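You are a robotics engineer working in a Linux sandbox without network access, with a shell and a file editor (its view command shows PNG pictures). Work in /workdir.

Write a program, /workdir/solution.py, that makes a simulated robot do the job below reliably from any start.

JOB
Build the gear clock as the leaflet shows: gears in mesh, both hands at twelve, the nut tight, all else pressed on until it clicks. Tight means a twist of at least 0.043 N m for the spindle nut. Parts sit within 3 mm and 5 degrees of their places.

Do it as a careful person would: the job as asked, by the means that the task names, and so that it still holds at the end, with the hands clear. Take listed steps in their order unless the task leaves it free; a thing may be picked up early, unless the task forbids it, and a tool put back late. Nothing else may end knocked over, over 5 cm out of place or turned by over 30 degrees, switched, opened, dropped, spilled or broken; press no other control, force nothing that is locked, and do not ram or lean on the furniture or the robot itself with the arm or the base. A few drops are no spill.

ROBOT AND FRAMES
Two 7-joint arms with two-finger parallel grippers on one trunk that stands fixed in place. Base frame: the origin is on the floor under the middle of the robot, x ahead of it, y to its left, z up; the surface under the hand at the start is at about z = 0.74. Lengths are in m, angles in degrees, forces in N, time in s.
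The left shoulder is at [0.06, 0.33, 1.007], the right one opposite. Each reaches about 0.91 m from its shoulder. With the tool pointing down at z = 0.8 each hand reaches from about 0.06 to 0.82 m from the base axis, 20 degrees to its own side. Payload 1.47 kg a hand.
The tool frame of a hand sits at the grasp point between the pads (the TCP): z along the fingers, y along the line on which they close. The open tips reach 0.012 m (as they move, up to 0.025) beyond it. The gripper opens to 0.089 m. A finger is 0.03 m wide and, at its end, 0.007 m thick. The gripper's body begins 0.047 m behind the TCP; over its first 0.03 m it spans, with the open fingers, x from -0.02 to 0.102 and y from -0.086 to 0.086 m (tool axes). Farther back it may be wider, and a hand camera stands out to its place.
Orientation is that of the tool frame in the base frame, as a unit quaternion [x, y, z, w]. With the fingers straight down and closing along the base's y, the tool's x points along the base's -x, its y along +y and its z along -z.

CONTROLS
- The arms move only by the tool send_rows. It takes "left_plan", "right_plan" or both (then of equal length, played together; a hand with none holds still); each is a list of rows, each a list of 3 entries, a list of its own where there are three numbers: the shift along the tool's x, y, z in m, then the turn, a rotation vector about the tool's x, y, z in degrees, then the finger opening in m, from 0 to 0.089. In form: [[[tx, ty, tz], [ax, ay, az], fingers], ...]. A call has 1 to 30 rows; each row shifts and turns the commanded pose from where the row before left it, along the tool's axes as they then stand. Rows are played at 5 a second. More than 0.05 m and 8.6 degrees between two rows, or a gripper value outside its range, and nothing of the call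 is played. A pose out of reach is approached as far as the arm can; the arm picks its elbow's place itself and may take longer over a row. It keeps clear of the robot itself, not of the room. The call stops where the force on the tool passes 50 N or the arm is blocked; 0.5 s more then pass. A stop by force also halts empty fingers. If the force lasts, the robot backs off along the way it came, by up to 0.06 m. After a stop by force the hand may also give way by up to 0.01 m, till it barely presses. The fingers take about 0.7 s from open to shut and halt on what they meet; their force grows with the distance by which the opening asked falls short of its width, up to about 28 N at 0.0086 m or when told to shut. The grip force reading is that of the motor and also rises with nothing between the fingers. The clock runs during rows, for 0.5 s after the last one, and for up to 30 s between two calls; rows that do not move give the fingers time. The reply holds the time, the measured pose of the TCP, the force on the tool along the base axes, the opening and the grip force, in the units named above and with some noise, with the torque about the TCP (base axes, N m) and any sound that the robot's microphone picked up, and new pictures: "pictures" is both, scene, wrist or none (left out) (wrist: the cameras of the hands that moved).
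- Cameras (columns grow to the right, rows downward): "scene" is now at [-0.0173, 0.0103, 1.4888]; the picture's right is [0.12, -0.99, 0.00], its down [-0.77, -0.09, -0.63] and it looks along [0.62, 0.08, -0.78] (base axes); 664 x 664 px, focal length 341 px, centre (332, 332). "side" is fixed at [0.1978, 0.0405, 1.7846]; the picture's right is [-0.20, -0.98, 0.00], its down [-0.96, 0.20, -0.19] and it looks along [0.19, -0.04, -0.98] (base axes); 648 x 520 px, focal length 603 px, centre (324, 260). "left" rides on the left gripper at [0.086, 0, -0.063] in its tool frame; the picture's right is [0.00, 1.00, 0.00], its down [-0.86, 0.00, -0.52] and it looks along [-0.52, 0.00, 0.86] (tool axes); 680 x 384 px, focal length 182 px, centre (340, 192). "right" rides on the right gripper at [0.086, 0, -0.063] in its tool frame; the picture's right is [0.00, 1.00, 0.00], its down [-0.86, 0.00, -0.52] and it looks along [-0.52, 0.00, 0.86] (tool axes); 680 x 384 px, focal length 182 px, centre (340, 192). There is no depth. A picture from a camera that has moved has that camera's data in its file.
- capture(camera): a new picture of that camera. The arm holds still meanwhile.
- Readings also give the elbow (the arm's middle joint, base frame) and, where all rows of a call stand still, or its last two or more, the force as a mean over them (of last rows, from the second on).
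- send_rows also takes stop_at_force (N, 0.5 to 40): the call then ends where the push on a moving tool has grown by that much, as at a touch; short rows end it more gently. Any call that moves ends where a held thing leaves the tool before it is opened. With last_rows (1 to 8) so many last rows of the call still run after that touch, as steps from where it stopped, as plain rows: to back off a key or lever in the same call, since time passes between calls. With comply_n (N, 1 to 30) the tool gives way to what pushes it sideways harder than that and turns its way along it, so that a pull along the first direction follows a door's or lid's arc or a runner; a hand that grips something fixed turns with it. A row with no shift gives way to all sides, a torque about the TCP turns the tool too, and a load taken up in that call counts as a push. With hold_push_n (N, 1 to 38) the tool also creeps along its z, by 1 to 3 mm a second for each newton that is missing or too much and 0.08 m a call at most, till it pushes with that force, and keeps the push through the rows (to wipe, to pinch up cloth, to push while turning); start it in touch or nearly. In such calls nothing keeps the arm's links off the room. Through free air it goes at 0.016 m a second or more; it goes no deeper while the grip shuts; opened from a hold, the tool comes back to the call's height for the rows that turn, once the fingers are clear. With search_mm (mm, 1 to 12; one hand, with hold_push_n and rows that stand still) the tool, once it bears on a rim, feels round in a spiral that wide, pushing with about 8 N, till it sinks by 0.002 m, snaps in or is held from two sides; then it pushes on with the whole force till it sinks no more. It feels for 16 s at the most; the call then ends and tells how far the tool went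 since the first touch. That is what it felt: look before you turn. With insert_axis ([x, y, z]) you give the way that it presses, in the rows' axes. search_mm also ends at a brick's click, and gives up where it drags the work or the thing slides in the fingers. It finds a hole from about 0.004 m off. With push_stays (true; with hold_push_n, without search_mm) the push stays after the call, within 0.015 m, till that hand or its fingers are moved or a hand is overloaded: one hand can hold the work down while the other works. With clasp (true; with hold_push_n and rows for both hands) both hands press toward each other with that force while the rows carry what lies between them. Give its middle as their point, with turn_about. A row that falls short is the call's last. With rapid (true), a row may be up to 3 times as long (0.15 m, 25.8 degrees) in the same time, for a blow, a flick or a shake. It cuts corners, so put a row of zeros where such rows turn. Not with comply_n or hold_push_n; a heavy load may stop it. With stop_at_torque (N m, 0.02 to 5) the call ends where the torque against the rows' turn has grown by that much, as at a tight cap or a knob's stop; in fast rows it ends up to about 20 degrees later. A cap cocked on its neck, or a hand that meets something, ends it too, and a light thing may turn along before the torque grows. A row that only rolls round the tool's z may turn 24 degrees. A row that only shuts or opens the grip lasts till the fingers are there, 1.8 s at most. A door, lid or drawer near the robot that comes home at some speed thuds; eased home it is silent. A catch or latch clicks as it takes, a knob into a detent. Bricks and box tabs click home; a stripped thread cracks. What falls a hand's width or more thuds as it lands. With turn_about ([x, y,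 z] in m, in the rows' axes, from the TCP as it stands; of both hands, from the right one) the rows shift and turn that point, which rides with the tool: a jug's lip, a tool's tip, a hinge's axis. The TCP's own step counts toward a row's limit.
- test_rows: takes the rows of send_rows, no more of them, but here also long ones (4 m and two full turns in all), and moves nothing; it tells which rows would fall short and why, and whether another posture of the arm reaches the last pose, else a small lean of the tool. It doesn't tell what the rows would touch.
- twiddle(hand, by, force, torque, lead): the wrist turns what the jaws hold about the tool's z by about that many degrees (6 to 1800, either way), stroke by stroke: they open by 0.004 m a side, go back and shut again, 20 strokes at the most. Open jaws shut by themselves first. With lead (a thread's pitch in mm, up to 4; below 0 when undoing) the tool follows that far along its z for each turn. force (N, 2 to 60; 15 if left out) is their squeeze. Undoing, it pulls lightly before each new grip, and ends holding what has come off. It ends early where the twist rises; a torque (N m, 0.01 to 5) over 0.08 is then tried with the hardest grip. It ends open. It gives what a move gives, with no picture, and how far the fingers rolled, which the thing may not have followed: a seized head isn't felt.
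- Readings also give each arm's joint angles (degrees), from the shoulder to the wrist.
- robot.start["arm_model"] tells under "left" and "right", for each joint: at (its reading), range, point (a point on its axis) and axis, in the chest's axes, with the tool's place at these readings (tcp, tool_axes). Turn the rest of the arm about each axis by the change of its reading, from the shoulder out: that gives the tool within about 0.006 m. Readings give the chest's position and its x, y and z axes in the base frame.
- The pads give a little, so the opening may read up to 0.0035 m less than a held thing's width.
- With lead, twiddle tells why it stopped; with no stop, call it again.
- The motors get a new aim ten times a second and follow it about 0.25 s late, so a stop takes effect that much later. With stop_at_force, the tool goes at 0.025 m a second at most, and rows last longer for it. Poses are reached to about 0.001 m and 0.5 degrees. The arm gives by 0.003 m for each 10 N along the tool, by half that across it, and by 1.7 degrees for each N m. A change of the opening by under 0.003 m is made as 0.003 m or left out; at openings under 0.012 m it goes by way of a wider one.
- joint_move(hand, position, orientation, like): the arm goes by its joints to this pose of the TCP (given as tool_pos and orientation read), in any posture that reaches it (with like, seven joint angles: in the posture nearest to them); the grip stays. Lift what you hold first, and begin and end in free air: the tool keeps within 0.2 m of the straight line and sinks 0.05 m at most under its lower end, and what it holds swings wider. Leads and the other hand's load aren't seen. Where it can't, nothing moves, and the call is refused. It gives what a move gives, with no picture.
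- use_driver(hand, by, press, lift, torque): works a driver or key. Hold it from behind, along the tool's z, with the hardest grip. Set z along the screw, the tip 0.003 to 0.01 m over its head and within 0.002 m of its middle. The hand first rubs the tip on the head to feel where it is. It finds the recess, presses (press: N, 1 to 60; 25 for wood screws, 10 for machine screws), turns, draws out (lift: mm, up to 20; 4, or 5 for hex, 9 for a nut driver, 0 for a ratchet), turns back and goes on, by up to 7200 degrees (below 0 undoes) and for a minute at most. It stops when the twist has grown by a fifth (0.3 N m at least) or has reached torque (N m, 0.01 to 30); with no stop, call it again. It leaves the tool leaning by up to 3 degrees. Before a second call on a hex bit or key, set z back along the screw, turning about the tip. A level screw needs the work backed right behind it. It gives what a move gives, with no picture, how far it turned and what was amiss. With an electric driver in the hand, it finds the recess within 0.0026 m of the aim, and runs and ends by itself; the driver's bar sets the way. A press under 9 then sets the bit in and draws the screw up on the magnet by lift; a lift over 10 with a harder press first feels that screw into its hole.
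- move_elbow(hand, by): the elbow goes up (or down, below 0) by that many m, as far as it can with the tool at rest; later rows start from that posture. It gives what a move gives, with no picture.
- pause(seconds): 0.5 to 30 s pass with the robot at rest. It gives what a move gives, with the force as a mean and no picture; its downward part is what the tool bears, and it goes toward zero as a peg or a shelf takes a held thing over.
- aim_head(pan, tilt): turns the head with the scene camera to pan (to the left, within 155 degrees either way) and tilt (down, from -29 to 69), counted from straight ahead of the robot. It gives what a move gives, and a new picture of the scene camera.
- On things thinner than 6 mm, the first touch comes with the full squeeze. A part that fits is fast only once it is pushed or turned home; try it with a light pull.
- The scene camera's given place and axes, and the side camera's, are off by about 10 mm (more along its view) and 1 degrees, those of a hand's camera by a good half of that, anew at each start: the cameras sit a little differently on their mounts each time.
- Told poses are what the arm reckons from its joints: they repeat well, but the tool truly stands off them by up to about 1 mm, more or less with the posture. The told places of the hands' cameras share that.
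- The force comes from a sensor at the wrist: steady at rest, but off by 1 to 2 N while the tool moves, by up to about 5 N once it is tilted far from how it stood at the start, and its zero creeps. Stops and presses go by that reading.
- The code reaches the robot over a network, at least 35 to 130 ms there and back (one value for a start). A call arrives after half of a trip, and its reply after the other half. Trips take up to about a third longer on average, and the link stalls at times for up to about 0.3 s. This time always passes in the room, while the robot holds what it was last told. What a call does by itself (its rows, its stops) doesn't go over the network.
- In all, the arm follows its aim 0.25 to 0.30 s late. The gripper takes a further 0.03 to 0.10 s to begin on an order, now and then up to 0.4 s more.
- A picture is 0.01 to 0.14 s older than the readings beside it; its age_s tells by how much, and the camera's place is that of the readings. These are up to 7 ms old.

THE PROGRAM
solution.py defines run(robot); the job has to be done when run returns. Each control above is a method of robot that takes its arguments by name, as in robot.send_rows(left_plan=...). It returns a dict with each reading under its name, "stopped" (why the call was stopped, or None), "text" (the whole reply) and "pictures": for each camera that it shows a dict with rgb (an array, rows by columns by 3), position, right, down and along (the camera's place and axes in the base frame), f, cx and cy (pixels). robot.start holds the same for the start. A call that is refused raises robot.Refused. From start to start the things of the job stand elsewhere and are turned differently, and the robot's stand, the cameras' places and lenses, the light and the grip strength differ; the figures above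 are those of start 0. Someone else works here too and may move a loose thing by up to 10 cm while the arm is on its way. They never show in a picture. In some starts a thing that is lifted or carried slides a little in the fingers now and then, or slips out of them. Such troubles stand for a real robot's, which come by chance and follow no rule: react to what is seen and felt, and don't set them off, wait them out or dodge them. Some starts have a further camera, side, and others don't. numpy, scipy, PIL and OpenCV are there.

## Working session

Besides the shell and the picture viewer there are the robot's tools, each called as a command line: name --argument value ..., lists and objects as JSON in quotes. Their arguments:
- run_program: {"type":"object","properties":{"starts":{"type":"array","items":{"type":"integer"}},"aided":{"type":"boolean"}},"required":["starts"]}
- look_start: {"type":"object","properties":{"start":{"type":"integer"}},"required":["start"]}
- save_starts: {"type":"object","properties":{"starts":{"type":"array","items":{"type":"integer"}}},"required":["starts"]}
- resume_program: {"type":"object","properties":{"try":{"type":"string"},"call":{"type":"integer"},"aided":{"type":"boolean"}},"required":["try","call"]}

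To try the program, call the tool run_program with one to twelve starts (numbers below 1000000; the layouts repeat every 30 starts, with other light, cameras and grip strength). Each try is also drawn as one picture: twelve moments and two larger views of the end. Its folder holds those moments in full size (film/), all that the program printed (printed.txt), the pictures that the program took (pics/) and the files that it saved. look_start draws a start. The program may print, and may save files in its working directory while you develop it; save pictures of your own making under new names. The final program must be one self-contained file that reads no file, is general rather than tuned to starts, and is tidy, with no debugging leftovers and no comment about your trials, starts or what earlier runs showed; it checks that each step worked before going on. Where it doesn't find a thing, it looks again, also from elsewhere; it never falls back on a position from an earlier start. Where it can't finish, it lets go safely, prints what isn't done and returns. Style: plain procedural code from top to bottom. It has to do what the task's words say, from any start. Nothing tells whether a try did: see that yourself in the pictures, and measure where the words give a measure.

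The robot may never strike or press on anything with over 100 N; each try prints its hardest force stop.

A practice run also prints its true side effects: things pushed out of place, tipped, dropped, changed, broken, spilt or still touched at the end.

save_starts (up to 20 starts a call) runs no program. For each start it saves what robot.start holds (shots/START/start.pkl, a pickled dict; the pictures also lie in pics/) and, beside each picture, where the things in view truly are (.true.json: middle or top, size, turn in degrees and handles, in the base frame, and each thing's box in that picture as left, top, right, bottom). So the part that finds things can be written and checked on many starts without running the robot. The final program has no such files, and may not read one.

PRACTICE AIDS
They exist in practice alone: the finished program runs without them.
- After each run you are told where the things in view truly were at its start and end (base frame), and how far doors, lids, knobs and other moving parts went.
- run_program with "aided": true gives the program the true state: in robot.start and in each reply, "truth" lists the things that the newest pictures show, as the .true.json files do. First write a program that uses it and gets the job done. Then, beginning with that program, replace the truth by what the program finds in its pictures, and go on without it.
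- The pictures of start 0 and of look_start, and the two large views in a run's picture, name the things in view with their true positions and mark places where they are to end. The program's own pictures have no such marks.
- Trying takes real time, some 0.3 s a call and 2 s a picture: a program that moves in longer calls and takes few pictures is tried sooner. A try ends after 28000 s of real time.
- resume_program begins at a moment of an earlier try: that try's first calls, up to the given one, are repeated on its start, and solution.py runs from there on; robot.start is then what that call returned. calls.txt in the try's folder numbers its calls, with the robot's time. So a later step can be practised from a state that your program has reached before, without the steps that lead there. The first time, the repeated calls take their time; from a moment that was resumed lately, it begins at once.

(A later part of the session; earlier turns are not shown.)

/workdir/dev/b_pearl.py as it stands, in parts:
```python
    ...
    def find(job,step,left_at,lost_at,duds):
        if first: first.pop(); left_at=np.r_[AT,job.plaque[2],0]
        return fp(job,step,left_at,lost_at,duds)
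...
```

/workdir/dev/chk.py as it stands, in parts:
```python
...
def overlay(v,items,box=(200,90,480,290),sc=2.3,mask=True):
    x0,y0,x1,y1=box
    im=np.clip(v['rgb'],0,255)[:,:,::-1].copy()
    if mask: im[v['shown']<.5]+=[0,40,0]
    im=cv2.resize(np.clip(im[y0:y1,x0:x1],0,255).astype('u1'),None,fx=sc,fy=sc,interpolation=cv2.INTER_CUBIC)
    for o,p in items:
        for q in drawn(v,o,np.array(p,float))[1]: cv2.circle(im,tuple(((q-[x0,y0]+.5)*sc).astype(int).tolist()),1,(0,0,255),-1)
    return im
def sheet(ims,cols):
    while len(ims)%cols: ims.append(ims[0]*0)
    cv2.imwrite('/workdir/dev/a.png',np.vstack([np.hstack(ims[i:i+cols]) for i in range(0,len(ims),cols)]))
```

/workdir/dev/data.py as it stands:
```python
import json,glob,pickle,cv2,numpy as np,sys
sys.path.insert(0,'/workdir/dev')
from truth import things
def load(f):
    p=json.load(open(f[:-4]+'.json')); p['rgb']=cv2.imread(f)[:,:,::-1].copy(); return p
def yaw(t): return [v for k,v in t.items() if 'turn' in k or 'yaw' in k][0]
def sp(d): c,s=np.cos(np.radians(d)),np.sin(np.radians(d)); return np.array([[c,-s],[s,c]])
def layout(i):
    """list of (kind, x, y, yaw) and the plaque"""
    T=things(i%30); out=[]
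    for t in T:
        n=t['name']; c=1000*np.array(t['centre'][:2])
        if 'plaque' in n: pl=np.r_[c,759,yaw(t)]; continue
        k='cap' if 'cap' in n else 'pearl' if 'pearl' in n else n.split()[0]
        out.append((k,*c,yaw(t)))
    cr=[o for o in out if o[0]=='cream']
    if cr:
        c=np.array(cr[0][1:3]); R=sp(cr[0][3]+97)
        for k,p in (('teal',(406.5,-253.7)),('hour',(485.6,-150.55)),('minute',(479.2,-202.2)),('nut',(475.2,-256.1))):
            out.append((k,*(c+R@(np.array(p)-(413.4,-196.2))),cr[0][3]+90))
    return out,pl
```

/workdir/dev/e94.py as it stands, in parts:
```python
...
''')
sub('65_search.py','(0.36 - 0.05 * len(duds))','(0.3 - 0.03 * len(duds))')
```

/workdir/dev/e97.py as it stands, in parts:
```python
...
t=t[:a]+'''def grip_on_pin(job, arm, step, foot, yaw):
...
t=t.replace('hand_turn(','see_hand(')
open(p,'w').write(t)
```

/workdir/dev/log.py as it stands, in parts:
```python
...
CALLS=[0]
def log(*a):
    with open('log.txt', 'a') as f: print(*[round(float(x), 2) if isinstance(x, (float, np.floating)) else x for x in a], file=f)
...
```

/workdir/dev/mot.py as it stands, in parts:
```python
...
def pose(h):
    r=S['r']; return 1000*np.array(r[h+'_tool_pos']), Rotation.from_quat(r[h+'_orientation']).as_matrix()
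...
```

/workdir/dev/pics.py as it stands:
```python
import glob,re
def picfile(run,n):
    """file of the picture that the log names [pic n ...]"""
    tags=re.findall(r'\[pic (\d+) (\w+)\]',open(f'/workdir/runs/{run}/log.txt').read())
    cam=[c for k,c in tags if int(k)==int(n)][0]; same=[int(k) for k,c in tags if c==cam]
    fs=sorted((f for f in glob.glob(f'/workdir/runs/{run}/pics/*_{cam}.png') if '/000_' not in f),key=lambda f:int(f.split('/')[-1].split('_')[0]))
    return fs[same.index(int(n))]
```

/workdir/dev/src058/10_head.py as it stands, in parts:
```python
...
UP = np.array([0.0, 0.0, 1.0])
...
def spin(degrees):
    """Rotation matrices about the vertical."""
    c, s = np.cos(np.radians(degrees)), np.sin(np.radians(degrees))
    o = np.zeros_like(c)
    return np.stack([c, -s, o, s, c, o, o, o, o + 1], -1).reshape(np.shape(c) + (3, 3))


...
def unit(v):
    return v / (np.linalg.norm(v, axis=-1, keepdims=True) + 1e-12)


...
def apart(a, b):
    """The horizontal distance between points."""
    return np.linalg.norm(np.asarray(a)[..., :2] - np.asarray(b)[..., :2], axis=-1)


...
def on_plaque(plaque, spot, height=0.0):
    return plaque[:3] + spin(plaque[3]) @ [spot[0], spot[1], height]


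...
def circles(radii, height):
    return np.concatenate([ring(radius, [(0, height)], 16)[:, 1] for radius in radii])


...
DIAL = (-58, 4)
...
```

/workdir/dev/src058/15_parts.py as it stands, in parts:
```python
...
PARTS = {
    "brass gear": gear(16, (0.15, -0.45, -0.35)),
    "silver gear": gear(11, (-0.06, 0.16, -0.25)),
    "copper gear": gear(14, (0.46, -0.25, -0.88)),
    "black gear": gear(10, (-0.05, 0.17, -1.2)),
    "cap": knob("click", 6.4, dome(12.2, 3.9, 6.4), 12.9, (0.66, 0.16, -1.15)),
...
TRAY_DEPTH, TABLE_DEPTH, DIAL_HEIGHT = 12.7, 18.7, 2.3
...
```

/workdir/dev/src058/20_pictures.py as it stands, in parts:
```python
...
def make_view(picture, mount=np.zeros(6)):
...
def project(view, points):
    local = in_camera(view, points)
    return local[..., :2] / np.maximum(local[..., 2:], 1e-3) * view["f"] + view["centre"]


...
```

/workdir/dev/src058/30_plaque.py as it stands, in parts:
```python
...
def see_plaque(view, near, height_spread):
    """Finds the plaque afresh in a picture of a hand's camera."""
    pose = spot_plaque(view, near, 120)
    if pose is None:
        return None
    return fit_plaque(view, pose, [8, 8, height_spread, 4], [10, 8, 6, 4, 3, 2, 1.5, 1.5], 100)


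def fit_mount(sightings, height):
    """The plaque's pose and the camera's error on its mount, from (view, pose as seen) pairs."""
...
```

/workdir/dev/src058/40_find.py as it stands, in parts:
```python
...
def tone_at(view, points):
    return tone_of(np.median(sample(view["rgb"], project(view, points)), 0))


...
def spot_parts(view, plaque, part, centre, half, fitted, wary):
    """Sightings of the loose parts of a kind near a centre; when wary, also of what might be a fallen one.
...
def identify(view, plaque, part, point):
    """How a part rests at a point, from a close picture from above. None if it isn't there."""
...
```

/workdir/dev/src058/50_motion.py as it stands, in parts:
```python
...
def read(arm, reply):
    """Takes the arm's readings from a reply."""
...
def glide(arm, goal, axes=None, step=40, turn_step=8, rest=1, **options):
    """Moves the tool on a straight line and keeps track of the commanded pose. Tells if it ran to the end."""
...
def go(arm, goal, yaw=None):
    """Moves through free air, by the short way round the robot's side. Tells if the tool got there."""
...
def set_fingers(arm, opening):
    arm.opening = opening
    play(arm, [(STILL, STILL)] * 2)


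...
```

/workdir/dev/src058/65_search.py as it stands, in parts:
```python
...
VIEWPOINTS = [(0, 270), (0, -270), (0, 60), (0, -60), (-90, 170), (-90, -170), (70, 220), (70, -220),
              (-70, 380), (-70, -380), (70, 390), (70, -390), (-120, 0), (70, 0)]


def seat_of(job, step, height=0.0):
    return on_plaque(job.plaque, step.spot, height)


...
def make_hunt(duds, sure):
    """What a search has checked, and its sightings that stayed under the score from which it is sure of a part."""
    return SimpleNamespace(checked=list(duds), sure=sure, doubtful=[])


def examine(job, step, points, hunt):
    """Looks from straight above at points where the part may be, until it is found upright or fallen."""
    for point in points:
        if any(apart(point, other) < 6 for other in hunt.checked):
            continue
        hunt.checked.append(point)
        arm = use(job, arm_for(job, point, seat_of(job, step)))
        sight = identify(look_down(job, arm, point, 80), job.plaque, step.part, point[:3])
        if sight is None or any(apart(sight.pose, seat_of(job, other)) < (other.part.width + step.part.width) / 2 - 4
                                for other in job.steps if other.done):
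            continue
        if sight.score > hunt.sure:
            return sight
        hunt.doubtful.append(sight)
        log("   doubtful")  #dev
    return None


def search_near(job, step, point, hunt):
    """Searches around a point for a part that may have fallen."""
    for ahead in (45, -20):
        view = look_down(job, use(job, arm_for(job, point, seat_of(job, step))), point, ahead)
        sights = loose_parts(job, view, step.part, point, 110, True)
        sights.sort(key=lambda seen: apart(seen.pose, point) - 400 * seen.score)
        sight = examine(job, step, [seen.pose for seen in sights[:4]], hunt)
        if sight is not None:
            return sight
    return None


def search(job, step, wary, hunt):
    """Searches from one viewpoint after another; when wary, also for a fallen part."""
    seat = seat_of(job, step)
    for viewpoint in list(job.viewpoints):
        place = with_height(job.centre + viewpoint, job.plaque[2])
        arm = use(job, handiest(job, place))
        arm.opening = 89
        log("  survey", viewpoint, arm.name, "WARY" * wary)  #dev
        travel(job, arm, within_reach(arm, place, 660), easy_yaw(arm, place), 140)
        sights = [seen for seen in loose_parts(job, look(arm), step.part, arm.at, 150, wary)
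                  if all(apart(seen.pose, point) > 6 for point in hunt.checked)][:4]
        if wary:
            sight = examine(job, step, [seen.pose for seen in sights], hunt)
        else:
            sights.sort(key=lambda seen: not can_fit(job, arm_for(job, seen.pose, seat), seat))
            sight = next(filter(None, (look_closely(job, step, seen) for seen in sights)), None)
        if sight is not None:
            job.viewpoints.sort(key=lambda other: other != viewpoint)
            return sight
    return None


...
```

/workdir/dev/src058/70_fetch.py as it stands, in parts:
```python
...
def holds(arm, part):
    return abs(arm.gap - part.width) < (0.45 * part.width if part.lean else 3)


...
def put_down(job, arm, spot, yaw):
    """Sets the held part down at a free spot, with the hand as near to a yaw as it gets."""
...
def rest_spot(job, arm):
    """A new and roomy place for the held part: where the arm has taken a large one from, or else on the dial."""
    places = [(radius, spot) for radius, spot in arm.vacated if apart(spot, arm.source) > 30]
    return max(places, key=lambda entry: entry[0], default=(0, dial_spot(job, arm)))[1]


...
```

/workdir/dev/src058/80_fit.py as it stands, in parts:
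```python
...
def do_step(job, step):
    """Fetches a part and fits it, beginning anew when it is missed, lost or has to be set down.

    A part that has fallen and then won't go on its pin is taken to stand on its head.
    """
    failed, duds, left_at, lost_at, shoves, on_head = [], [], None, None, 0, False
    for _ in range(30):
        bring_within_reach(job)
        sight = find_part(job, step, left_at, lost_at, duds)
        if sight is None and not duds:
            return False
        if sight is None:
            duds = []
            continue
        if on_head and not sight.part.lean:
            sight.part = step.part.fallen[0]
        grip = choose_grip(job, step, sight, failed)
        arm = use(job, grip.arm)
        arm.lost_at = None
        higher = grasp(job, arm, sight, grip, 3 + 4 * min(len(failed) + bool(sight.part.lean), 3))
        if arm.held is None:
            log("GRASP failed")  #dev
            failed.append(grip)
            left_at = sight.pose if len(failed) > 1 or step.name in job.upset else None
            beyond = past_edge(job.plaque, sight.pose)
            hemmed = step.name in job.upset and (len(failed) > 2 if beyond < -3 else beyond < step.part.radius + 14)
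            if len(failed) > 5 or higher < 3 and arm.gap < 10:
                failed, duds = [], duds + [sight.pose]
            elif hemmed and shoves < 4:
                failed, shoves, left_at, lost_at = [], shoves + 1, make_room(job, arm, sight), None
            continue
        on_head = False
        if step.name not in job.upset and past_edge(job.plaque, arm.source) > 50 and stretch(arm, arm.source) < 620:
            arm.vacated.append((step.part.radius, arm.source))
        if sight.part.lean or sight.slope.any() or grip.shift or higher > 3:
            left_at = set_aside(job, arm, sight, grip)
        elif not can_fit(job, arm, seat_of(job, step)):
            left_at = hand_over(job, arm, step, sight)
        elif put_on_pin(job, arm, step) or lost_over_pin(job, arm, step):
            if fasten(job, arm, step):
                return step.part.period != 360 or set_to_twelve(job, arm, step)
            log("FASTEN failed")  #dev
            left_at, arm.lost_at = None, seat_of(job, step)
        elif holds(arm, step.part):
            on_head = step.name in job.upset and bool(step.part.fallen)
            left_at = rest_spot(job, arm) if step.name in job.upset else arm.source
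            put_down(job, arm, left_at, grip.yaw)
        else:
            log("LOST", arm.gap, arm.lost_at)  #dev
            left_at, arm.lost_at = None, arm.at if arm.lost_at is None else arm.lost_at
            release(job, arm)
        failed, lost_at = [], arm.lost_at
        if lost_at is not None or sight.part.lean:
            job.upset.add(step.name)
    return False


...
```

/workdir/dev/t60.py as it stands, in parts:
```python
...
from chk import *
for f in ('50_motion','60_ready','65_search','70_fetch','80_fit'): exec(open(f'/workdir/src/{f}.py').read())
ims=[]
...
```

```bash
cd /workdir; for f in runs/037_start40 runs/037_start50 runs/040_start71 runs/046_start74 runs/049_start85 runs/049_start88 runs/057_start120 runs/045_start3; do echo "== $f"; grep -B5 -A2 "passed its limit" $f/log.txt | grep -v "^  at\|plaque" | cut -c1-150 | head -9; done
```

```text
== runs/037_start40
== runs/037_start50
== runs/040_start71
== runs/046_start74
== runs/049_start85
   identify [ 498.58 -123.93  758.99   13.47] 0.63 62 [1.28 0.77 1.73 1.29]
   closed 0.8
  choice 0.07 right 1.17 0 23.7 crowding [0.]
  felt 4.21 yaw 1.17 shift 0
   !! None stopped in row 1 (right hand): the force on the tool passed its limit at 50 N (the readings are from after the stop); the commanded pose is
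  grip 0.0 [ -1.74   0.6  -35.91  12.55] [ 498.58 -123.93  758.99]
GRASP failed
== runs/049_start88
== runs/057_start120
== runs/045_start3
  [pic 608 right]
   identify [438.01  67.24 760.38  68.67] 0.57 0 [0.57]
  choice 1.1 right 1.42 0 25.9 crowding [0.]
  felt 5.52 yaw 1.42 shift 0
   !! None stopped in row 1 (right hand): the force on the tool passed its limit at 50 N (the readings are from after the stop); the commanded pose is
  grip 0.0 [ -1.19   0.6  -36.52  67.5 ] [438.01  67.24 760.38]
   go short right [437.95  67.2  833.08] [438.7  66.9 837.1] [ 0.09 -0.28  0.27] [24.1, 25.7, 24.8, 107.9, -14.4, 49.3, -125.0]
```

```bash
cd /workdir; for f in $(grep -l "passed its limit" runs/0[3-5]*/log.txt); do echo "== $f"; grep -B3 -A1 "passed its limit" $f | grep -v "^  at\|plaque" | cut -c1-120 | head -5; done | head -90; sed -n 1,64p src/60_ready.py
```

```text
== runs/036_start22/log.txt
   identify [610.7   57.52 759.74 -15.6 ] 0.25 0 [0.25]
  felt 6.16 yaw 96.67 shift 0
   !! None stopped in row 1 (left hand): the force on the tool passed its limit at 50 N (the readings are from after the
  grip 0.0 [   0.89    0.6   -38.66 -112.5 ] [610.7   57.52 759.74]
--
== runs/036_start28/log.txt
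   identify [377.66 -76.06 745.12   0.  ] 0.26 72 [0.21 0.26 0.09 0.04]
  felt 6.11 yaw -87.36 shift -10.5
   !! None stopped in row 1 (right hand): the force on the tool passed its limit at 50 N (the readings are from after th
  grip 0.0 [ -8.43   0.6  -47.08  87.4 ] [377.66 -76.06 745.12]
== runs/036_start29/log.txt
  [pic 4414 right]
  survey (70, -390) right WARY
   !! None stopped in row 10 (right hand): the force on the tool passed its limit at 50 N (the readings are from after t
   go short right [ 498.   -666.    897.96] [ 492.7 -644.4  898.7] [ 0.36 -0.29 -2.03] [4.8, 22.2, -45.6, 107.4, 17.9, 5
   go short right [ 498.   -666.    897.96] [ 500.4 -649.7  895. ] [-0.76 -4.24  0.65] [6.5, 22.3, -46.3, 109.5, 17.5, 5
== runs/038_start28/log.txt
   identify [464.94  21.33 754.42  -0.  ] 0.6 72 [ 0.36  0.6  -0.02  0.03]
  choice -0.03 left 45.68 10.5 36 crowding [0.]
  felt 4.08 yaw 45.68 shift 10.5
   !! None stopped in row 2 (left hand): the force on the tool passed its limit at 50 N (the readings are from after the
  grip 25.6 [ 10.67   0.6  -32.48 -45.8 ] [464.94  21.33 760.42]
== runs/045_start3/log.txt
   identify [438.01  67.24 760.38  68.67] 0.57 0 [0.57]
  choice 1.1 right 1.42 0 25.9 crowding [0.]
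  felt 5.52 yaw 1.42 shift 0
   !! None stopped in row 1 (right hand): the force on the tool passed its limit at 50 N (the readings are from after th
  grip 0.0 [ -1.19   0.6  -36.52  67.5 ] [438.01  67.24 760.38]
== runs/049_start85/log.txt
   closed 0.8
  choice 0.07 right 1.17 0 23.7 crowding [0.]
  felt 4.21 yaw 1.17 shift 0
   !! None stopped in row 1 (right hand): the force on the tool passed its limit at 50 N (the readings are from after th
  grip 0.0 [ -1.74   0.6  -35.91  12.55] [ 498.58 -123.93  758.99]


# Getting ready

def rise(job, arm):
    if arm.aim[2] < job.plaque[2] + TRAVEL - 3:
        go(arm, with_height(arm.aim, job.plaque[2] + TRAVEL))


def travel(job, arm, point, yaw, height=TRAVEL):
    """Goes over a point by a way that clears everything, an empty hand in legs between which its elbow is kept up.

    Tells if the tool got there.
    """
    rise(job, arm)
    start, goal = np.r_[arm.aim, yaw_of(arm.aim_axes)], np.r_[point[:2], job.plaque[2] + height, yaw]
    legs = 1 + int(apart(start, goal) / 220) * (arm.held is None)
    for place in np.linspace(start, goal, legs + 1)[1:]:
        if arm.held is None and abs(elbow_lean(arm)) > 90:
            raise_elbow(arm)
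        arrived = go(arm, place[:3], place[3])
    return arrived


def park(job, arm):
    travel(job, arm, arm.park, easy_yaw(arm, arm.park), 220)


def use(job, arm):
    """Gives an arm the room to work."""
    if job.arm is not None and job.arm is not arm:
        park(job, job.arm)
    job.arm = arm
    return arm


def stretch(arm, *points):
    return max(apart(arm.shoulder, point) for point in points)


def handiest(job, *points):
    return min(job.arms, key=lambda arm: stretch(arm, *points))


def reaches(job, arm, points, reach=REACH):
    """Tells if points lie within an arm's reach and clear of the other arm's parking place."""
    other = next(one for one in job.arms if one is not arm)
    return (apart(points, arm.shoulder) < reach) & (apart(points, other.park) > 200)


def spot_with_head(job, picture):
    pose = spot_plaque(make_view(picture), with_height(WORKTOP, job.plaque[2]), 300)
    if pose is not None:
        job.plaque = pose
    return pose is not None


def search_with_head(job):
    """Looks for the plaque with the head's camera in several directions."""
    if job.arm is not None:
        park(job, job.arm)
    return any(spot_with_head(job, job.robot.aim_head(pan=pan, tilt=52)["pictures"]["scene"]) for pan in (0, 25, -25))
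```

```bash
cd /workdir; sed -n 88,140p src/60_ready.py; sed -n 37,70p src/30_plaque.py; cat dev/x_tortc.py | head -70
```

```text
def calibrate(job, arm):
    """Learns how the hand's camera sits on its mount, from pictures of the plaque and a touch on it."""
    arm.opening, arm.mount, sightings = 89, np.zeros(6), []
    for x, y, height, yaw in ((0, 0, 150, 20), (-30, 60, 150, 70), (0, -50, 150, 120),
                              (-20, 50, 75, 120), (10, -40, 75, 70), (30, 40, 75, 20)):
        travel(job, arm, within_reach(arm, job.plaque[:3] + [x, y * arm.side, 0], 650), yaw * arm.side, height)
        view = look(arm)
        pose = see_plaque(view, job.plaque[:3], 8)
        if pose is not None:
            sightings.append((view, pose))
            job.plaque = np.r_[pose[:2], job.plaque[2], pose[3]]
    if len(sightings) < 5:
        return False
    plaque, _, agreed = fit_mount(sightings, job.plaque[2])
    if not agreed:
        return False
    spot = min((on_plaque(plaque, spot) for spot in BARE_SPOTS), key=lambda point: stretch(arm, point))
    arm.opening = 0
    travel(job, arm, spot, easy_yaw(arm, spot))
    lower(arm, plaque[2] + TIP + 10, 3, 3)
    touched = lower(arm, plaque[2] + TIP - 10, 3)
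    level = tips_level(arm)
    log("touch", touched, arm.at, level)  #dev
    rise(job, arm)
    if not touched:
        return False
    job.plaque, arm.mount, agreed = fit_mount(sightings, level)
    arm.white = tone_at(sightings[0][0], on_plaque(job.plaque, DIAL) + circles([22, 28], DIAL_HEIGHT))
    log("RESULT", arm.name, job.plaque.tolist() + arm.mount.tolist() + arm.white.tolist())  #dev
    return agreed and track_plaque(job, look(arm))


def get_ready(job):
    """Parks both arms, finds the plaque and calibrates each hand's camera on it. Tells if all of that worked."""
    seen = spot_with_head(job, job.robot.start["pictures"]["scene"])
    for arm in job.arms:
        arm.park = np.array([420, job.plaque[1] + 470 * arm.side, job.plaque[2] + 220])
        unwind(arm, arm.park)
    if not seen and not search_with_head(job):
        return False
    job.centre = job.plaque[:2]
    for arm in reversed(job.arms):
        for _ in range(4):
            if calibrate(job, use(job, arm)):
                break
            search_with_head(job)
        else:
            return False
    return True
def see_plaque(view, near, height_spread):
    """Finds the plaque afresh in a picture of a hand's camera."""
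    pose = spot_plaque(view, near, 120)
    if pose is None:
        return None
    return fit_plaque(view, pose, [8, 8, height_spread, 4], [10, 8, 6, 4, 3, 2, 1.5, 1.5], 100)


def fit_mount(sightings, height):
    """The plaque's pose and the camera's error on its mount, from (view, pose as seen) pairs."""
    corners = np.array([[x, y, 0] for x in (-90, 0, 90) for y in (-60, 0, 60)])
    prior = np.r_[sightings[0][1][:2], height, sightings[0][1][3], np.zeros(6)]
    spread = np.array([30, 30, 0.01, 5, 6, 6, 6, 0.7, 0.7, 0.7])

    def scene(trial):
        return [(mounted(view, trial[4:]), trial[:4]) for view, _ in sightings]

    def misses(trial):
        gaps = [in_camera(view, placed(corners, pose)) - in_camera(old, placed(corners, seen))
                for (view, pose), (old, seen) in zip(scene(trial), sightings)]
        return np.r_[np.ravel(gaps), (trial - prior) / spread]

    rough = least_squares(misses, prior, loss="soft_l1").x
    values, fitting = fit_outline(scene, PLAQUE, rough, spread, [4, 3, 2, 1.5, 1.5, 1.2], WARM, prior)
    log("mount", rough, values, fitting.sum(1))  #dev
    return values[:4], values[4:], fitting.sum(1).min() > 100
def body(job):
    rng=np.random.default_rng(int(job.plaque[0]*10)+SEED); carry=globals()['carry_over_pin']; dropped=[]
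    def clumsy(job,arm,step):
        key=id(step)
        if dropped.count(key)>1 or step.name!='cap': return carry(job,arm,step)
        dropped.append(key); goal=on_plaque(job.plaque,np.mean(AXLES,0)+rng.uniform(-28,28,2),TRAVEL)
        way=unit(goal-arm.aim); go(arm,goal-44*way,easy_yaw(arm,goal)); yaw=yaw_of(arm.aim_axes)
        plan=[[(arm.aim_axes.T@way*.008).tolist(),[0,0,0],0 if i<3 else step.part.width/1000+.02] for i in range(6)]
        read(arm,arm.robot.send_rows(**{arm.name+'_plan':plan})); arm.aim,arm.aim_axes=arm.at,arm.axes
        log('TEST DROP',step.name,arm.at); arm.lost_at=arm.at; go(arm,arm.aim,yaw); set_fingers(arm,0)
        return False
    globals()['carry_over_pin']=clumsy
    for s in job.steps[:7]:
        log("=====", s.name, "call", CALLS[0]); s.done=do_step(job,s)
        if not s.done: log("STEP failed"); break
SEED=1
_build=build
def _b(job):
    global build
    build=_build; body(job)
build=_b
```

```bash
cd /workdir/dev && cat > t102.py <<'E'
from chk import *
import json,glob
def gv(run,n,mount=np.zeros(6)):
    f=glob.glob(f'/workdir/runs/{run}/pics/{n:03d}_*.png')[0]
    d=json.load(open(f[:-4]+'.json')); d['rgb']=cv2.imread(f)[...,::-1].copy()
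    return make_view(d,mount)
run='058_start107'
L=log; log=lambda *a:None
S=[(gv(run,n),) for n in (15,18,20,22,25,27)]; S=[(v,see_plaque(v,np.array([527,-27,758.]),8)) for v, in S]
plaque,mount,ok=fit_mount(S,758.); print(plaque,mount,ok)
white=tone_at(S[0][0],on_plaque(plaque,DIAL)+circles([22,28],DIAL_HEIGHT))
part=PARTS['pearl']; ims=[]
for n in (404,408,412,416,421,524,532,536,572):
    v=gv(run,n,mount); v['white']=white; log=lambda *a:None
    s=spot_parts(v,plaque,part,np.array([577,32,758.]),110,[],True)
    print(n,[(x.pose[:2].round().tolist(),round(x.score,2)) for x in s[:6]]); log=L
    if n in (408,412,421,532,572):
      for p in ([570,38,760.],[568,45,760]):
        s=identify(v,plaque,part,np.array(p))
        if s: 
            c=project(v,s.pose[:3]).astype(int); ims.append(overlay(v,[(s.part.outline,s.pose)],(c[0]-35,max(0,c[1]-35),c[0]+35,max(0,c[1]-35)+70),4))
sheet(ims,5)
E
python3 t102.py
```

```text
spot 1.5079899 [531. -31. 758. 272.]
  plaque [528.42 -29.84 762.58 271.14] 120 85 228 190.90878560817384
spot 1.3169384 [527. -31. 758. 268.]
  plaque [526.37 -31.23 762.57 271.16] 89 86 175 123.53934130405082
spot 1.5321785 [523. -31. 758. 272.]
  plaque [523.37 -29.99 762.65 271.01] 120 89 228 189.48254328118782
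spot 1.1975616 [523. -31. 758. 272.]
  plaque [524.08 -29.94 763.06 271.1 ] 70 84 159 114.49430825177826
spot 1.385564 [527. -35. 758. 272.]
  plaque [525.73 -30.78 762.72 271.1 ] 120 86 212 178.48428360907766
spot 1.3679929 [531. -31. 758. 272.]
  plaque [528.51 -29.74 762.83 270.98] 113 78 185 173.4648158978357
mount [525.98 -27.95 758.   271.44   0.42  -4.86   2.59   0.     0.2   -0.3 ] [525.96 -27.92 758.   271.47   0.31  -4.97   2.62  -0.02   0.23  -0.29] [433 352 435 313 419 352]
[525.96 -27.92 758.   271.47] [ 0.31 -4.97  2.62 -0.02  0.23 -0.29] True
   spotted [546.86 -14.35 760.3   30.54] 0.3021459716834123 62
   spotted [529.96 -16.63 760.3    0.  ] 0.19507215505845327 0
   spotted [566.48   0.69 760.3   59.19] 0.34644820450648883 62
   spotted [501.99  -8.94 760.3   76.24] 0.33885885657338455 62
   spotted [516.22 -16.03 760.3  158.94] 0.3186770804229002 62
   spotted [608.24  31.   758.   -70.57] 0.15227708339486243 62
   spotted [571.99  52.01 760.3  127.31] 0.2564670936045772 62
   spotted [568.05  39.8  760.3  146.74] 0.4177426058484952 62
   spotted [504.15  67.32 760.3  180.02] 0.24072727069935904 62
   spotted [558.63  68.18 760.3  149.11] 0.2763970686898252 62
   spotted [568.62  39.69 760.3  150.44] 0.45007115754593685 62
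   spotted [527.6   75.59 760.3   90.52] 0.22126260243362536 62
   spotted [515.84 -16.28 760.3  154.06] 0.3312134330591271 62
   spotted [505.69 104.48 745.3    2.77] 0.37717140311631075 62
   spotted [535.02 -17.38 760.3  179.56] 0.2558884917531129 62
   spotted [566.48   0.69 760.3   59.11] 0.3461397000478279 62
404 [([569.0, 40.0], np.float64(0.45)), ([568.0, 40.0], np.float64(0.42)), ([506.0, 104.0], np.float64(0.38)), ([566.0, 1.0], np.float64(0.35)), ([566.0, 1.0], np.float64(0.35)), ([502.0, -9.0], np.float64(0.34))]
   spotted [487.86   9.9  760.3   42.06] 0.3403085688164851 62
   spotted [640.17 129.3  745.3  -90.8 ] 0.23561108529684802 62
   spotted [534.94 -16.93 760.3   10.38] 0.3304390730789627 62
   spotted [568.42   0.79 760.3   59.05] 0.2984350903452486 62
   spotted [556.68  70.94 760.3  270.64] 0.3301270843009958 62
   spotted [547.74 -13.04 760.3  123.54] 0.23765539932404814 62
   spotted [516.73 -14.09 760.3   62.85] 0.28651304358215923 62
   spotted [565.53  37.96 760.3   54.71] 0.3513177748500697 62
   spotted [583.54 105.91 745.3    1.42] 0.2653048203059556 62
   spotted [567.82  43.29 760.3  -43.5 ] 0.3682219415684404 62
   spotted [534.93 -16.94 760.3   10.39] 0.3299085716065566 62
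   spotted [556.68  70.94 760.3  270.64] 0.3301270843009958 62
   spotted [549.59 -12.3  760.3  127.33] 0.30453396892544216 62
   spotted [576.89  32.47 760.3   -1.36] 0.3556973820967261 62
   spotted [500.07  -6.15 760.3  -28.05] 0.2773182624969745 62
408 [([568.0, 43.0], np.float64(0.37)), ([577.0, 32.0], np.float64(0.36)), ([566.0, 38.0], np.float64(0.35)), ([488.0, 10.0], np.float64(0.34)), ([535.0, -17.0], np.float64(0.33)), ([557.0, 71.0], np.float64(0.33))]
   identify [567.48  41.21 754.3  -41.49] 0.3961814518972679 62 [0.96 0.5  1.25 0.99]
   closed 0.41304139471340073
   identify [566.92  39.85 754.3  -38.12] 0.310927870765609 62 [0.98 0.5  1.17 0.51]
   closed 0.22143875775152266
   spotted [568.65  58.43 760.3  188.41] 0.2717770250144736 62
   spotted [505.24 -11.52 760.3   69.39] 0.4052660868571516 62
   spotted [534.1  -19.86 760.3    8.21] 0.3072141203422736 62
   spotted [636.43 131.55 745.3    0.59] 0.4176528199526852 62
   spotted [560.93  -9.72 760.3   45.86] 0.21197044651096936 62
   spotted [548.41 -16.82 760.3   29.38] 0.2964457962699022 62
   spotted [565.91  40.4  760.3   -0.  ] 0.34095486353736393 0
   spotted [607.44 100.4  745.3  -28.41] 0.1601529993195851 62
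   spotted [576.12  11.57 760.3  243.64] 0.2534294873997041 62
   spotted [537.83  13.06 760.3  129.34] 0.11188021499148773 62
   spotted [569.16  44.6  760.3  239.18] 0.35888317909723755 62
   spotted [633.06 131.48 745.3    1.86] 0.46564741418856126 62
   spotted [533.24 -19.95 760.3    7.33] 0.30201212565142727 62
   spotted [549.7  -13.67 760.3  -63.8 ] 0.2783324381463036 62
   spotted [578.8   36.08 760.3  -88.49] 0.3065095692491424 62
   spotted [652.07 140.01 745.3  -35.75] 0.24518916658515666 62
412 [([633.0, 131.0], np.float64(0.47)), ([636.0, 132.0], np.float64(0.42)), ([505.0, -12.0], np.float64(0.41)), ([569.0, 45.0], np.float64(0.36)), ([566.0, 40.0], np.float64(0.34)), ([534.0, -20.0], np.float64(0.31))]
   identify [565.47  40.99 760.3  -34.9 ] 0.3037710668989335 62 [0.9  0.25 1.02 0.95]
   closed 0.31869040030549456
   identify [567.    42.23 754.3    0.  ] 0.29391234568202773 0 [0.92 0.42 0.86 0.86]
   closed 0.38348861547320023
   spotted [563.66  61.76 760.3  -83.43] 0.3207671684574689 62
   spotted [486.56   0.82 760.3   30.4 ] 0.2304049141975977 62
   spotted [608.69 -29.64 758.   270.1 ] 0.12057994973982766 62
   spotted [513.18 -12.9  760.3  260.42] 0.14251646811621238 62
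   spotted [478.48  13.09 760.3  -54.21] 0.2413821255156804 62
   spotted [696.07 -76.09 745.3  147.8 ] 0.14028843334583146 62
   spotted [544.28 -12.71 760.3  199.26] 0.26899988409665027 62
   spotted [522.32  79.18 760.3  186.42] 0.21899154104845572 62
   spotted [478.03  43.37 760.3  261.07] 0.18355207604762525 62
   spotted [562.44  56.18 760.3   40.71] 0.35320423464545486 62
   spotted [513.54 -15.37 760.3   -0.  ] 0.17796644564166525 0
   spotted [572.97  40.04 760.3  -45.44] 0.20199972557183513 62
   spotted [563.2    3.63 760.3  170.38] 0.30246281846751066 62
   spotted [489.48  65.34 760.3  232.23] 0.1587182416587163 62
   spotted [567.41  13.92 760.3  150.99] 0.32888374682237925 62
416 [([562.0, 56.0], np.float64(0.35)), ([567.0, 14.0], np.float64(0.33)), ([564.0, 62.0], np.float64(0.32)), ([563.0, 4.0], np.float64(0.3)), ([544.0, -13.0], np.float64(0.27)), ([478.0, 13.0], np.float64(0.24))]
   spotted [486.83  11.42 760.3  -48.8 ] 0.355121769380929 62
   spotted [529.31 -16.02 760.3  165.94] 0.27473826647906263 62
   spotted [498.05  -3.2  760.3  -32.17] 0.32831546251983373 62
   spotted [567.15   1.12 760.3   59.71] 0.2673566657969803 62
   spotted [640.02 133.83 745.3  -89.95] 0.24076771890238693 62
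   spotted [548.37 -11.5  760.3  123.1 ] 0.29419576858003704 62
   spotted [515.21 -13.56 760.3  143.21] 0.3388857965015748 62
   spotted [567.86  40.01 760.3    0.  ] 0.37377291525232004 0
   spotted [545.49  78.17 760.3  -24.95] 0.2496681085312453 62
   spotted [614.43 -66.14 758.   140.26] 0.20617315493607957 62
   spotted [565.45  40.08 760.3  -46.08] 0.3708912497363092 62
   spotted [545.21 -13.48 760.3   26.75] 0.33041335724322674 62
   spotted [568.25   4.07 760.3  161.52] 0.2546820563709209 62
   spotted [529.27 -15.99 760.3  164.92] 0.2712335770991846 62
   spotted [502.17  -5.32 760.3   71.09] 0.2927693022495429 62
   spotted [485.54  13.47 760.3  -54.45] 0.24074249170983358 62
421 [([568.0, 40.0], np.float64(0.37)), ([565.0, 40.0], np.float64(0.37)), ([487.0, 11.0], np.float64(0.36)), ([515.0, -14.0], np.float64(0.34)), ([545.0, -13.0], np.float64(0.33)), ([498.0, -3.0], np.float64(0.33))]
   identify [567.78  39.17 754.3  -38.88] 0.42691493064762237 62 [1.15 0.58 1.34 1.14]
   closed 0.6015848115103719
   identify [567.99  39.42 754.3  -38.82] 0.4583841788316117 62 [1.11 0.58 1.33 1.14]
   closed 0.6020180780603279
   spotted [489.73  -2.27 760.3  124.61] 0.2797792739722413 62
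   spotted [608.98  -8.52 758.    67.9 ] 0.10258498093777682 62
   spotted [483.47  11.65 760.3  205.45] 0.2674597350290465 62
   spotted [609.44 -44.23 758.   -57.24] 0.25416672505038057 62
   spotted [607.08  52.19 758.   -57.84] 0.12994201749066403 62
   spotted [477.81  36.35 760.3   77.56] 0.2254746689102462 62
   spotted [671.06 122.85 745.3  198.98] 0.1476010102069501 62
   spotted [559.97  -4.76 760.3  212.79] 0.26254272215056 62
   spotted [515.75 -17.22 760.3  162.77] 0.2675535251586131 62
   spotted [608.91 -15.14 758.    63.14] 0.1793184884170972 62
   spotted [573.    16.72 760.3   -0.  ] 0.2648111512678075 0
   spotted [564.5   46.73 760.3  -28.34] 0.3945000133694434 62
   spotted [526.07  76.79 760.3   86.27] 0.22018086218243502 62
   spotted [509.21  75.84 760.3  -33.5 ] 0.2094729836639361 62
   spotted [560.04  -4.65 760.3  212.33] 0.2717305301774553 62
   spotted [638.2  134.3  745.3  -91.87] 0.06853018269226818 62
524 [([565.0, 47.0], np.float64(0.39)), ([490.0, -2.0], np.float64(0.28)), ([560.0, -5.0], np.float64(0.27)), ([516.0, -17.0], np.float64(0.27)), ([483.0, 12.0], np.float64(0.27)), ([573.0, 17.0], np.float64(0.26))]
   spotted [547.   -14.53 760.3   31.23] 0.3069689995837068 62
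   spotted [530.51 -17.94 760.3  175.03] 0.21592753365990286 62
   spotted [566.79   0.45 760.3   59.09] 0.34137903599733177 62
   spotted [563.95  44.83 760.3   64.85] 0.40236596918456047 62
   spotted [504.19  -9.9  760.3   70.31] 0.3457883850738213 62
   spotted [579.01  11.55 760.3   61.64] 0.5769875059083293 62
   spotted [566.6   60.21 760.3  134.5 ] 0.25763259377922126 62
   spotted [608.7   32.71 758.    59.76] 0.12559198534098945 62
   spotted [512.77  75.54 760.3   15.87] 0.20775607423557785 62
   spotted [609.96 -24.31 758.   -62.94] 0.10329497224979176 62
   spotted [579.02  11.55 760.3   61.68] 0.5785917281954849 62
   spotted [563.8   44.95 760.3   62.34] 0.39026545552235037 62
   spotted [530.8  -17.78 760.3  177.68] 0.19740949856899154 62
   spotted [512.12 -11.96 760.3  243.18] 0.3223425707229344 62
   spotted [522.82  77.29 760.3  -77.29] 0.182749850014449 62
   spotted [511.67  75.08 760.3   18.1 ] 0.2865892856439048 62
532 [([579.0, 12.0], np.float64(0.58)), ([579.0, 12.0], np.float64(0.58)), ([564.0, 45.0], np.float64(0.4)), ([564.0, 45.0], np.float64(0.39)), ([504.0, -10.0], np.float64(0.35)), ([567.0, 0.0], np.float64(0.34))]
   identify [563.73  46.18 760.3   -0.  ] 0.31668301011789185 0 [1.01 0.55 0.91 0.86]
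   closed 0.38235673042676277
   identify [566.38  48.8  754.3  -30.05] 0.3319567945702328 62 [1.03 0.5  1.25 1.15]
   closed 0.351995514693365
   spotted [498.19  -5.09 760.3  -36.39] 0.41472484309039814 62
   spotted [578.89  11.67 760.3   62.22] 0.4203413358800341 62
   spotted [569.74  -0.84 760.3   61.69] 0.31227989093794145 62
   spotted [561.09  -8.05 760.3  107.27] 0.24824086248810778 62
   spotted [548.47 -16.48 760.3   31.43] 0.29828561678140963 62
   spotted [576.79  48.82 760.3  -82.38] 0.34005977166336865 62
   spotted [517.   -16.75 760.3  144.07] 0.19500353227393152 62
   spotted [579.34  36.46 760.3  272.69] 0.21641144931475792 62
   spotted [565.8   44.71 760.3   86.03] 0.40245839375494485 62
   spotted [611.71  33.78 758.    89.71] 0.14898998512532646 62
   spotted [578.9   11.67 760.3   62.46] 0.4208665402047639 62
   spotted [566.09  44.28 760.3   89.36] 0.3874505250840016 62
   spotted [497.5   -4.42 760.3  -37.69] 0.46552200398613375 62
   spotted [577.77  46.92 760.3  271.7 ] 0.32493021162340086 62
   spotted [534.31 -18.98 760.3    9.11] 0.3171841129527141 62
   spotted [549.12 -16.11 760.3   29.98] 0.3014012866020104 62
536 [([497.0, -4.0], np.float64(0.47)), ([579.0, 12.0], np.float64(0.42)), ([579.0, 12.0], np.float64(0.42)), ([498.0, -5.0], np.float64(0.41)), ([566.0, 45.0], np.float64(0.4)), ([566.0, 44.0], np.float64(0.39))]
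   spotted [488.74   0.34 760.3  217.57] 0.25333811084337543 62
   spotted [607.27  37.93 758.    87.53] 0.0938726289095852 62
   spotted [480.94  11.19 760.3  -64.44] 0.2186537135247193 62
   spotted [545.21 -16.6  760.3  195.87] 0.23723136917707738 62
   spotted [489.36  54.66 760.3  140.86] 0.26268352802095607 62
   spotted [560.79  -5.49 760.3  222.24] 0.21744992077409686 62
   spotted [480.04  42.52 760.3   66.78] 0.18694110652662094 62
   spotted [476.96  30.82 760.3  -77.59] 0.240374217381983 62
   spotted [515.05 -19.1  760.3  161.92] 0.24636449750811779 62
   spotted [501.63  -6.6  760.3    0.  ] 0.4487977007223893 0
   spotted [567.84  50.77 760.3  127.85] 0.34356723877677053 62
   spotted [508.58  68.65 760.3   -0.  ] 0.16468913307779864 72
   spotted [491.1   59.96 760.3  -25.46] 0.21930929499567903 62
   spotted [631.52 136.34 745.3  265.55] 0.22111800553024297 62
   spotted [567.96  51.31 760.3  130.78] 0.37710399352663526 62
572 [([502.0, -7.0], np.float64(0.45)), ([568.0, 51.0], np.float64(0.38)), ([568.0, 51.0], np.float64(0.34)), ([489.0, 55.0], np.float64(0.26)), ([489.0, 0.0], np.float64(0.25)), ([515.0, -19.0], np.float64(0.25))]
   identify [565.24  46.58 754.3  -35.33] 0.31019040033111017 62 [0.44 0.13 0.59 0.57]
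   closed 0.27771999112278367
   identify [567.91  51.05 760.3  129.49] 0.4066794626936507 62 [0.37 0.31 0.66 0.85]
   closed 0.4291709891203348
```

View /workdir/dev/a.png

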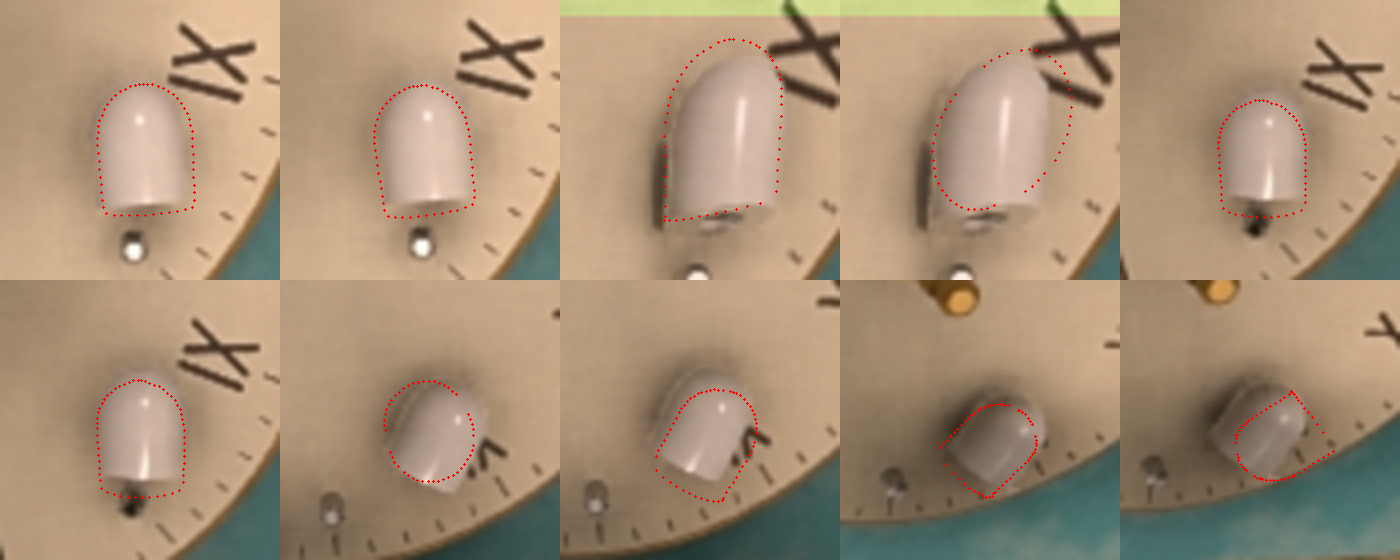

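```bash
cd /workdir && head -12 dev/e97.py; cat > dev/e98.py <<'E'
def sub(f,a,b):
    p=f'/workdir/src/{f}.py'; t=open(p).read(); assert t.count(a)==1,(f,a,t.count(a)); open(p,'w').write(t.replace(a,b))
sub('65_search','''    """Looks from straight above at points where the part may be, until it is found upright or fallen."""
''','''    """Looks from straight above at points where the part may be, until it is found upright or fallen.

    Beside the seat, where it would be in the fingers' way, a poorer likeness is enough.
    """
''')
sub('65_search','''        if sight.score > hunt.sure:
''','''        if sight.score > hunt.sure * (0.5 if apart(sight.pose, seat_of(job, step)) < ELBOW_ROOM else 1):
''')
sub('65_search','''def search_near(job, step, point, hunt):''','''def search_near(job, step, point, hunt, half=110):''')
sub('65_search','''step.part, point, 110, True)''','''step.part, point, half, True)''')
sub('65_search','''(-120, 0), (70, 0)]
''','''(-120, 0), (70, 0)]
ELBOW_ROOM = 26
''')
sub('65_search','''def search(job, step, wary, hunt):''','''def stray_by_seat(job, step, known):
    """Where a fallen part of the kind lies in the fingers' way at the seat, or None. known: places to pass over."""
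    sight = search_near(job, step, seat_of(job, step), make_hunt(known, 0.3), ELBOW_ROOM)
    return None if sight is None or any(apart(sight.pose, place) < 9 for place in known) else sight.pose


def search(job, step, wary, hunt):''')
sub('80_fit','''    A part that has fallen and then won't go on its pin is taken to stand on its head.
''','''    A part that won't go on its pin after one of its kind has fallen is hindered by that one, or stands on its head.
''')
sub('80_fit','''= [], [], None, None, 0, False''','''= [], [], None, None, 0, None''')
sub('80_fit','''        if on_head and not sight.part.lean:''','''        if on_head is not None and apart(sight.pose, on_head) < 15 and not sight.part.lean:''')
sub('80_fit','''        on_head = False
''','''        on_head = None
''')
sub('80_fit','''        elif holds(arm, step.part):
            on_head = step.name in job.upset and bool(step.part.fallen)
            left_at = rest_spot(job, arm) if step.name in job.upset else arm.source
            put_down(job, arm, left_at, grip.yaw)
''','''        elif holds(arm, step.part):
            left_at = rest_spot(job, arm) if step.name in job.upset else arm.source
            put_down(job, arm, left_at, grip.yaw)
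            if step.name in job.upset and step.part.fallen:
                stray = stray_by_seat(job, step, duds + [left_at])
                log("STRAY", stray)  #dev
                on_head, left_at = left_at, left_at if stray is None else stray
''')
E
python3 dev/e98.py; sed -i 's/ELBOW_ROOM/FINGER_ROOM/g' src/65_search.py; cat src/10_head.py | tail -70 | grep -n "^[A-Z_]* = " ; cat > dev/x_torts.py <<'E'
def body(job):
    rng=np.random.default_rng(int(job.plaque[0]*10)+1); carry=globals()['carry_over_pin']; find=globals()['find_part']; dropped=[]; blind=[]
    def clumsy(job,arm,step):
        ok=carry(job,arm,step)
        if id(step) in dropped or not ok: return ok
        dropped.append(id(step))
        way=unit(on_plaque(job.plaque,DIAL)[:2]-seat_of(job,step)[:2]); way=spin(rng.uniform(-80,80))[:2,:2]@way
        glide(arm,arm.aim+np.r_[rng.uniform(3.5,6)*way,-2],step=3)
        set_fingers(arm,step.part.width+16); log('TEST DROP',step.name,arm.at); arm.lost_at=arm.at
        go(arm,arm.aim+25*UP); set_fingers(arm,0)
        if len(dropped) in (1,3): blind.append(1)
        return False
    def finder(job,step,left_at,lost_at,duds):
        if blind:
            blind.pop(); log('TEST blind'); job.viewpoints.sort(key=lambda v:v!=(0,-270))
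            sight=search(job,step,False,make_hunt(duds,0.3))
            if sight is not None: return sight
        return find(job,step,left_at,lost_at,duds)
    globals()['carry_over_pin']=clumsy; globals()['find_part']=finder
    for s in job.steps[8:12]:
        log("=====", s.name, "call", CALLS[0]); s.done=do_step(job,s)
        if not s.done: log("STEP failed"); break
_build=build
def _b(job):
    global build
    build=_build; body(job)
build=_b
E
python3 build.py dev/x_torts.py
```

```text
import re
p='/workdir/src/80_fit.py'; t=open(p).read()
def sub(a,b):
    global t
    assert t.count(a)==1,(a,t.count(a)); t=t.replace(a,b)
sub('''def see_gear(job, arm, step):
    """The pose of a gear on its axle, or None if it isn't there."""''','''def see_gear(job, arm, step):
    """Tells if a gear is seen on its axle, and notes how it is turned."""''')
sub('''            step.yaw = pose[3] - job.plaque[3]
            return pose
    return None
''','''            step.yaw = pose[3] - job.plaque[3]
60:FLAT = [(0, 0)]
61:WARM = np.array([1, -0.5, -0.5])
62:BOARD = np.array([125, 85])
63:DIAL = (-58, 4)
64:AXLES = [(42, 38), (80.6, 23.95), (77.3, -14), (42.95, -26.55)]
65:PLAQUE = np.concatenate(
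69:BARE_SPOTS = [(54, -58), (55, 64), (-103, -64), (-103, 68)]
70:HUB_TOP = np.concatenate([ring(7.7, FLAT, 24), ring(3.1, FLAT, 16)])
1889 lines
```

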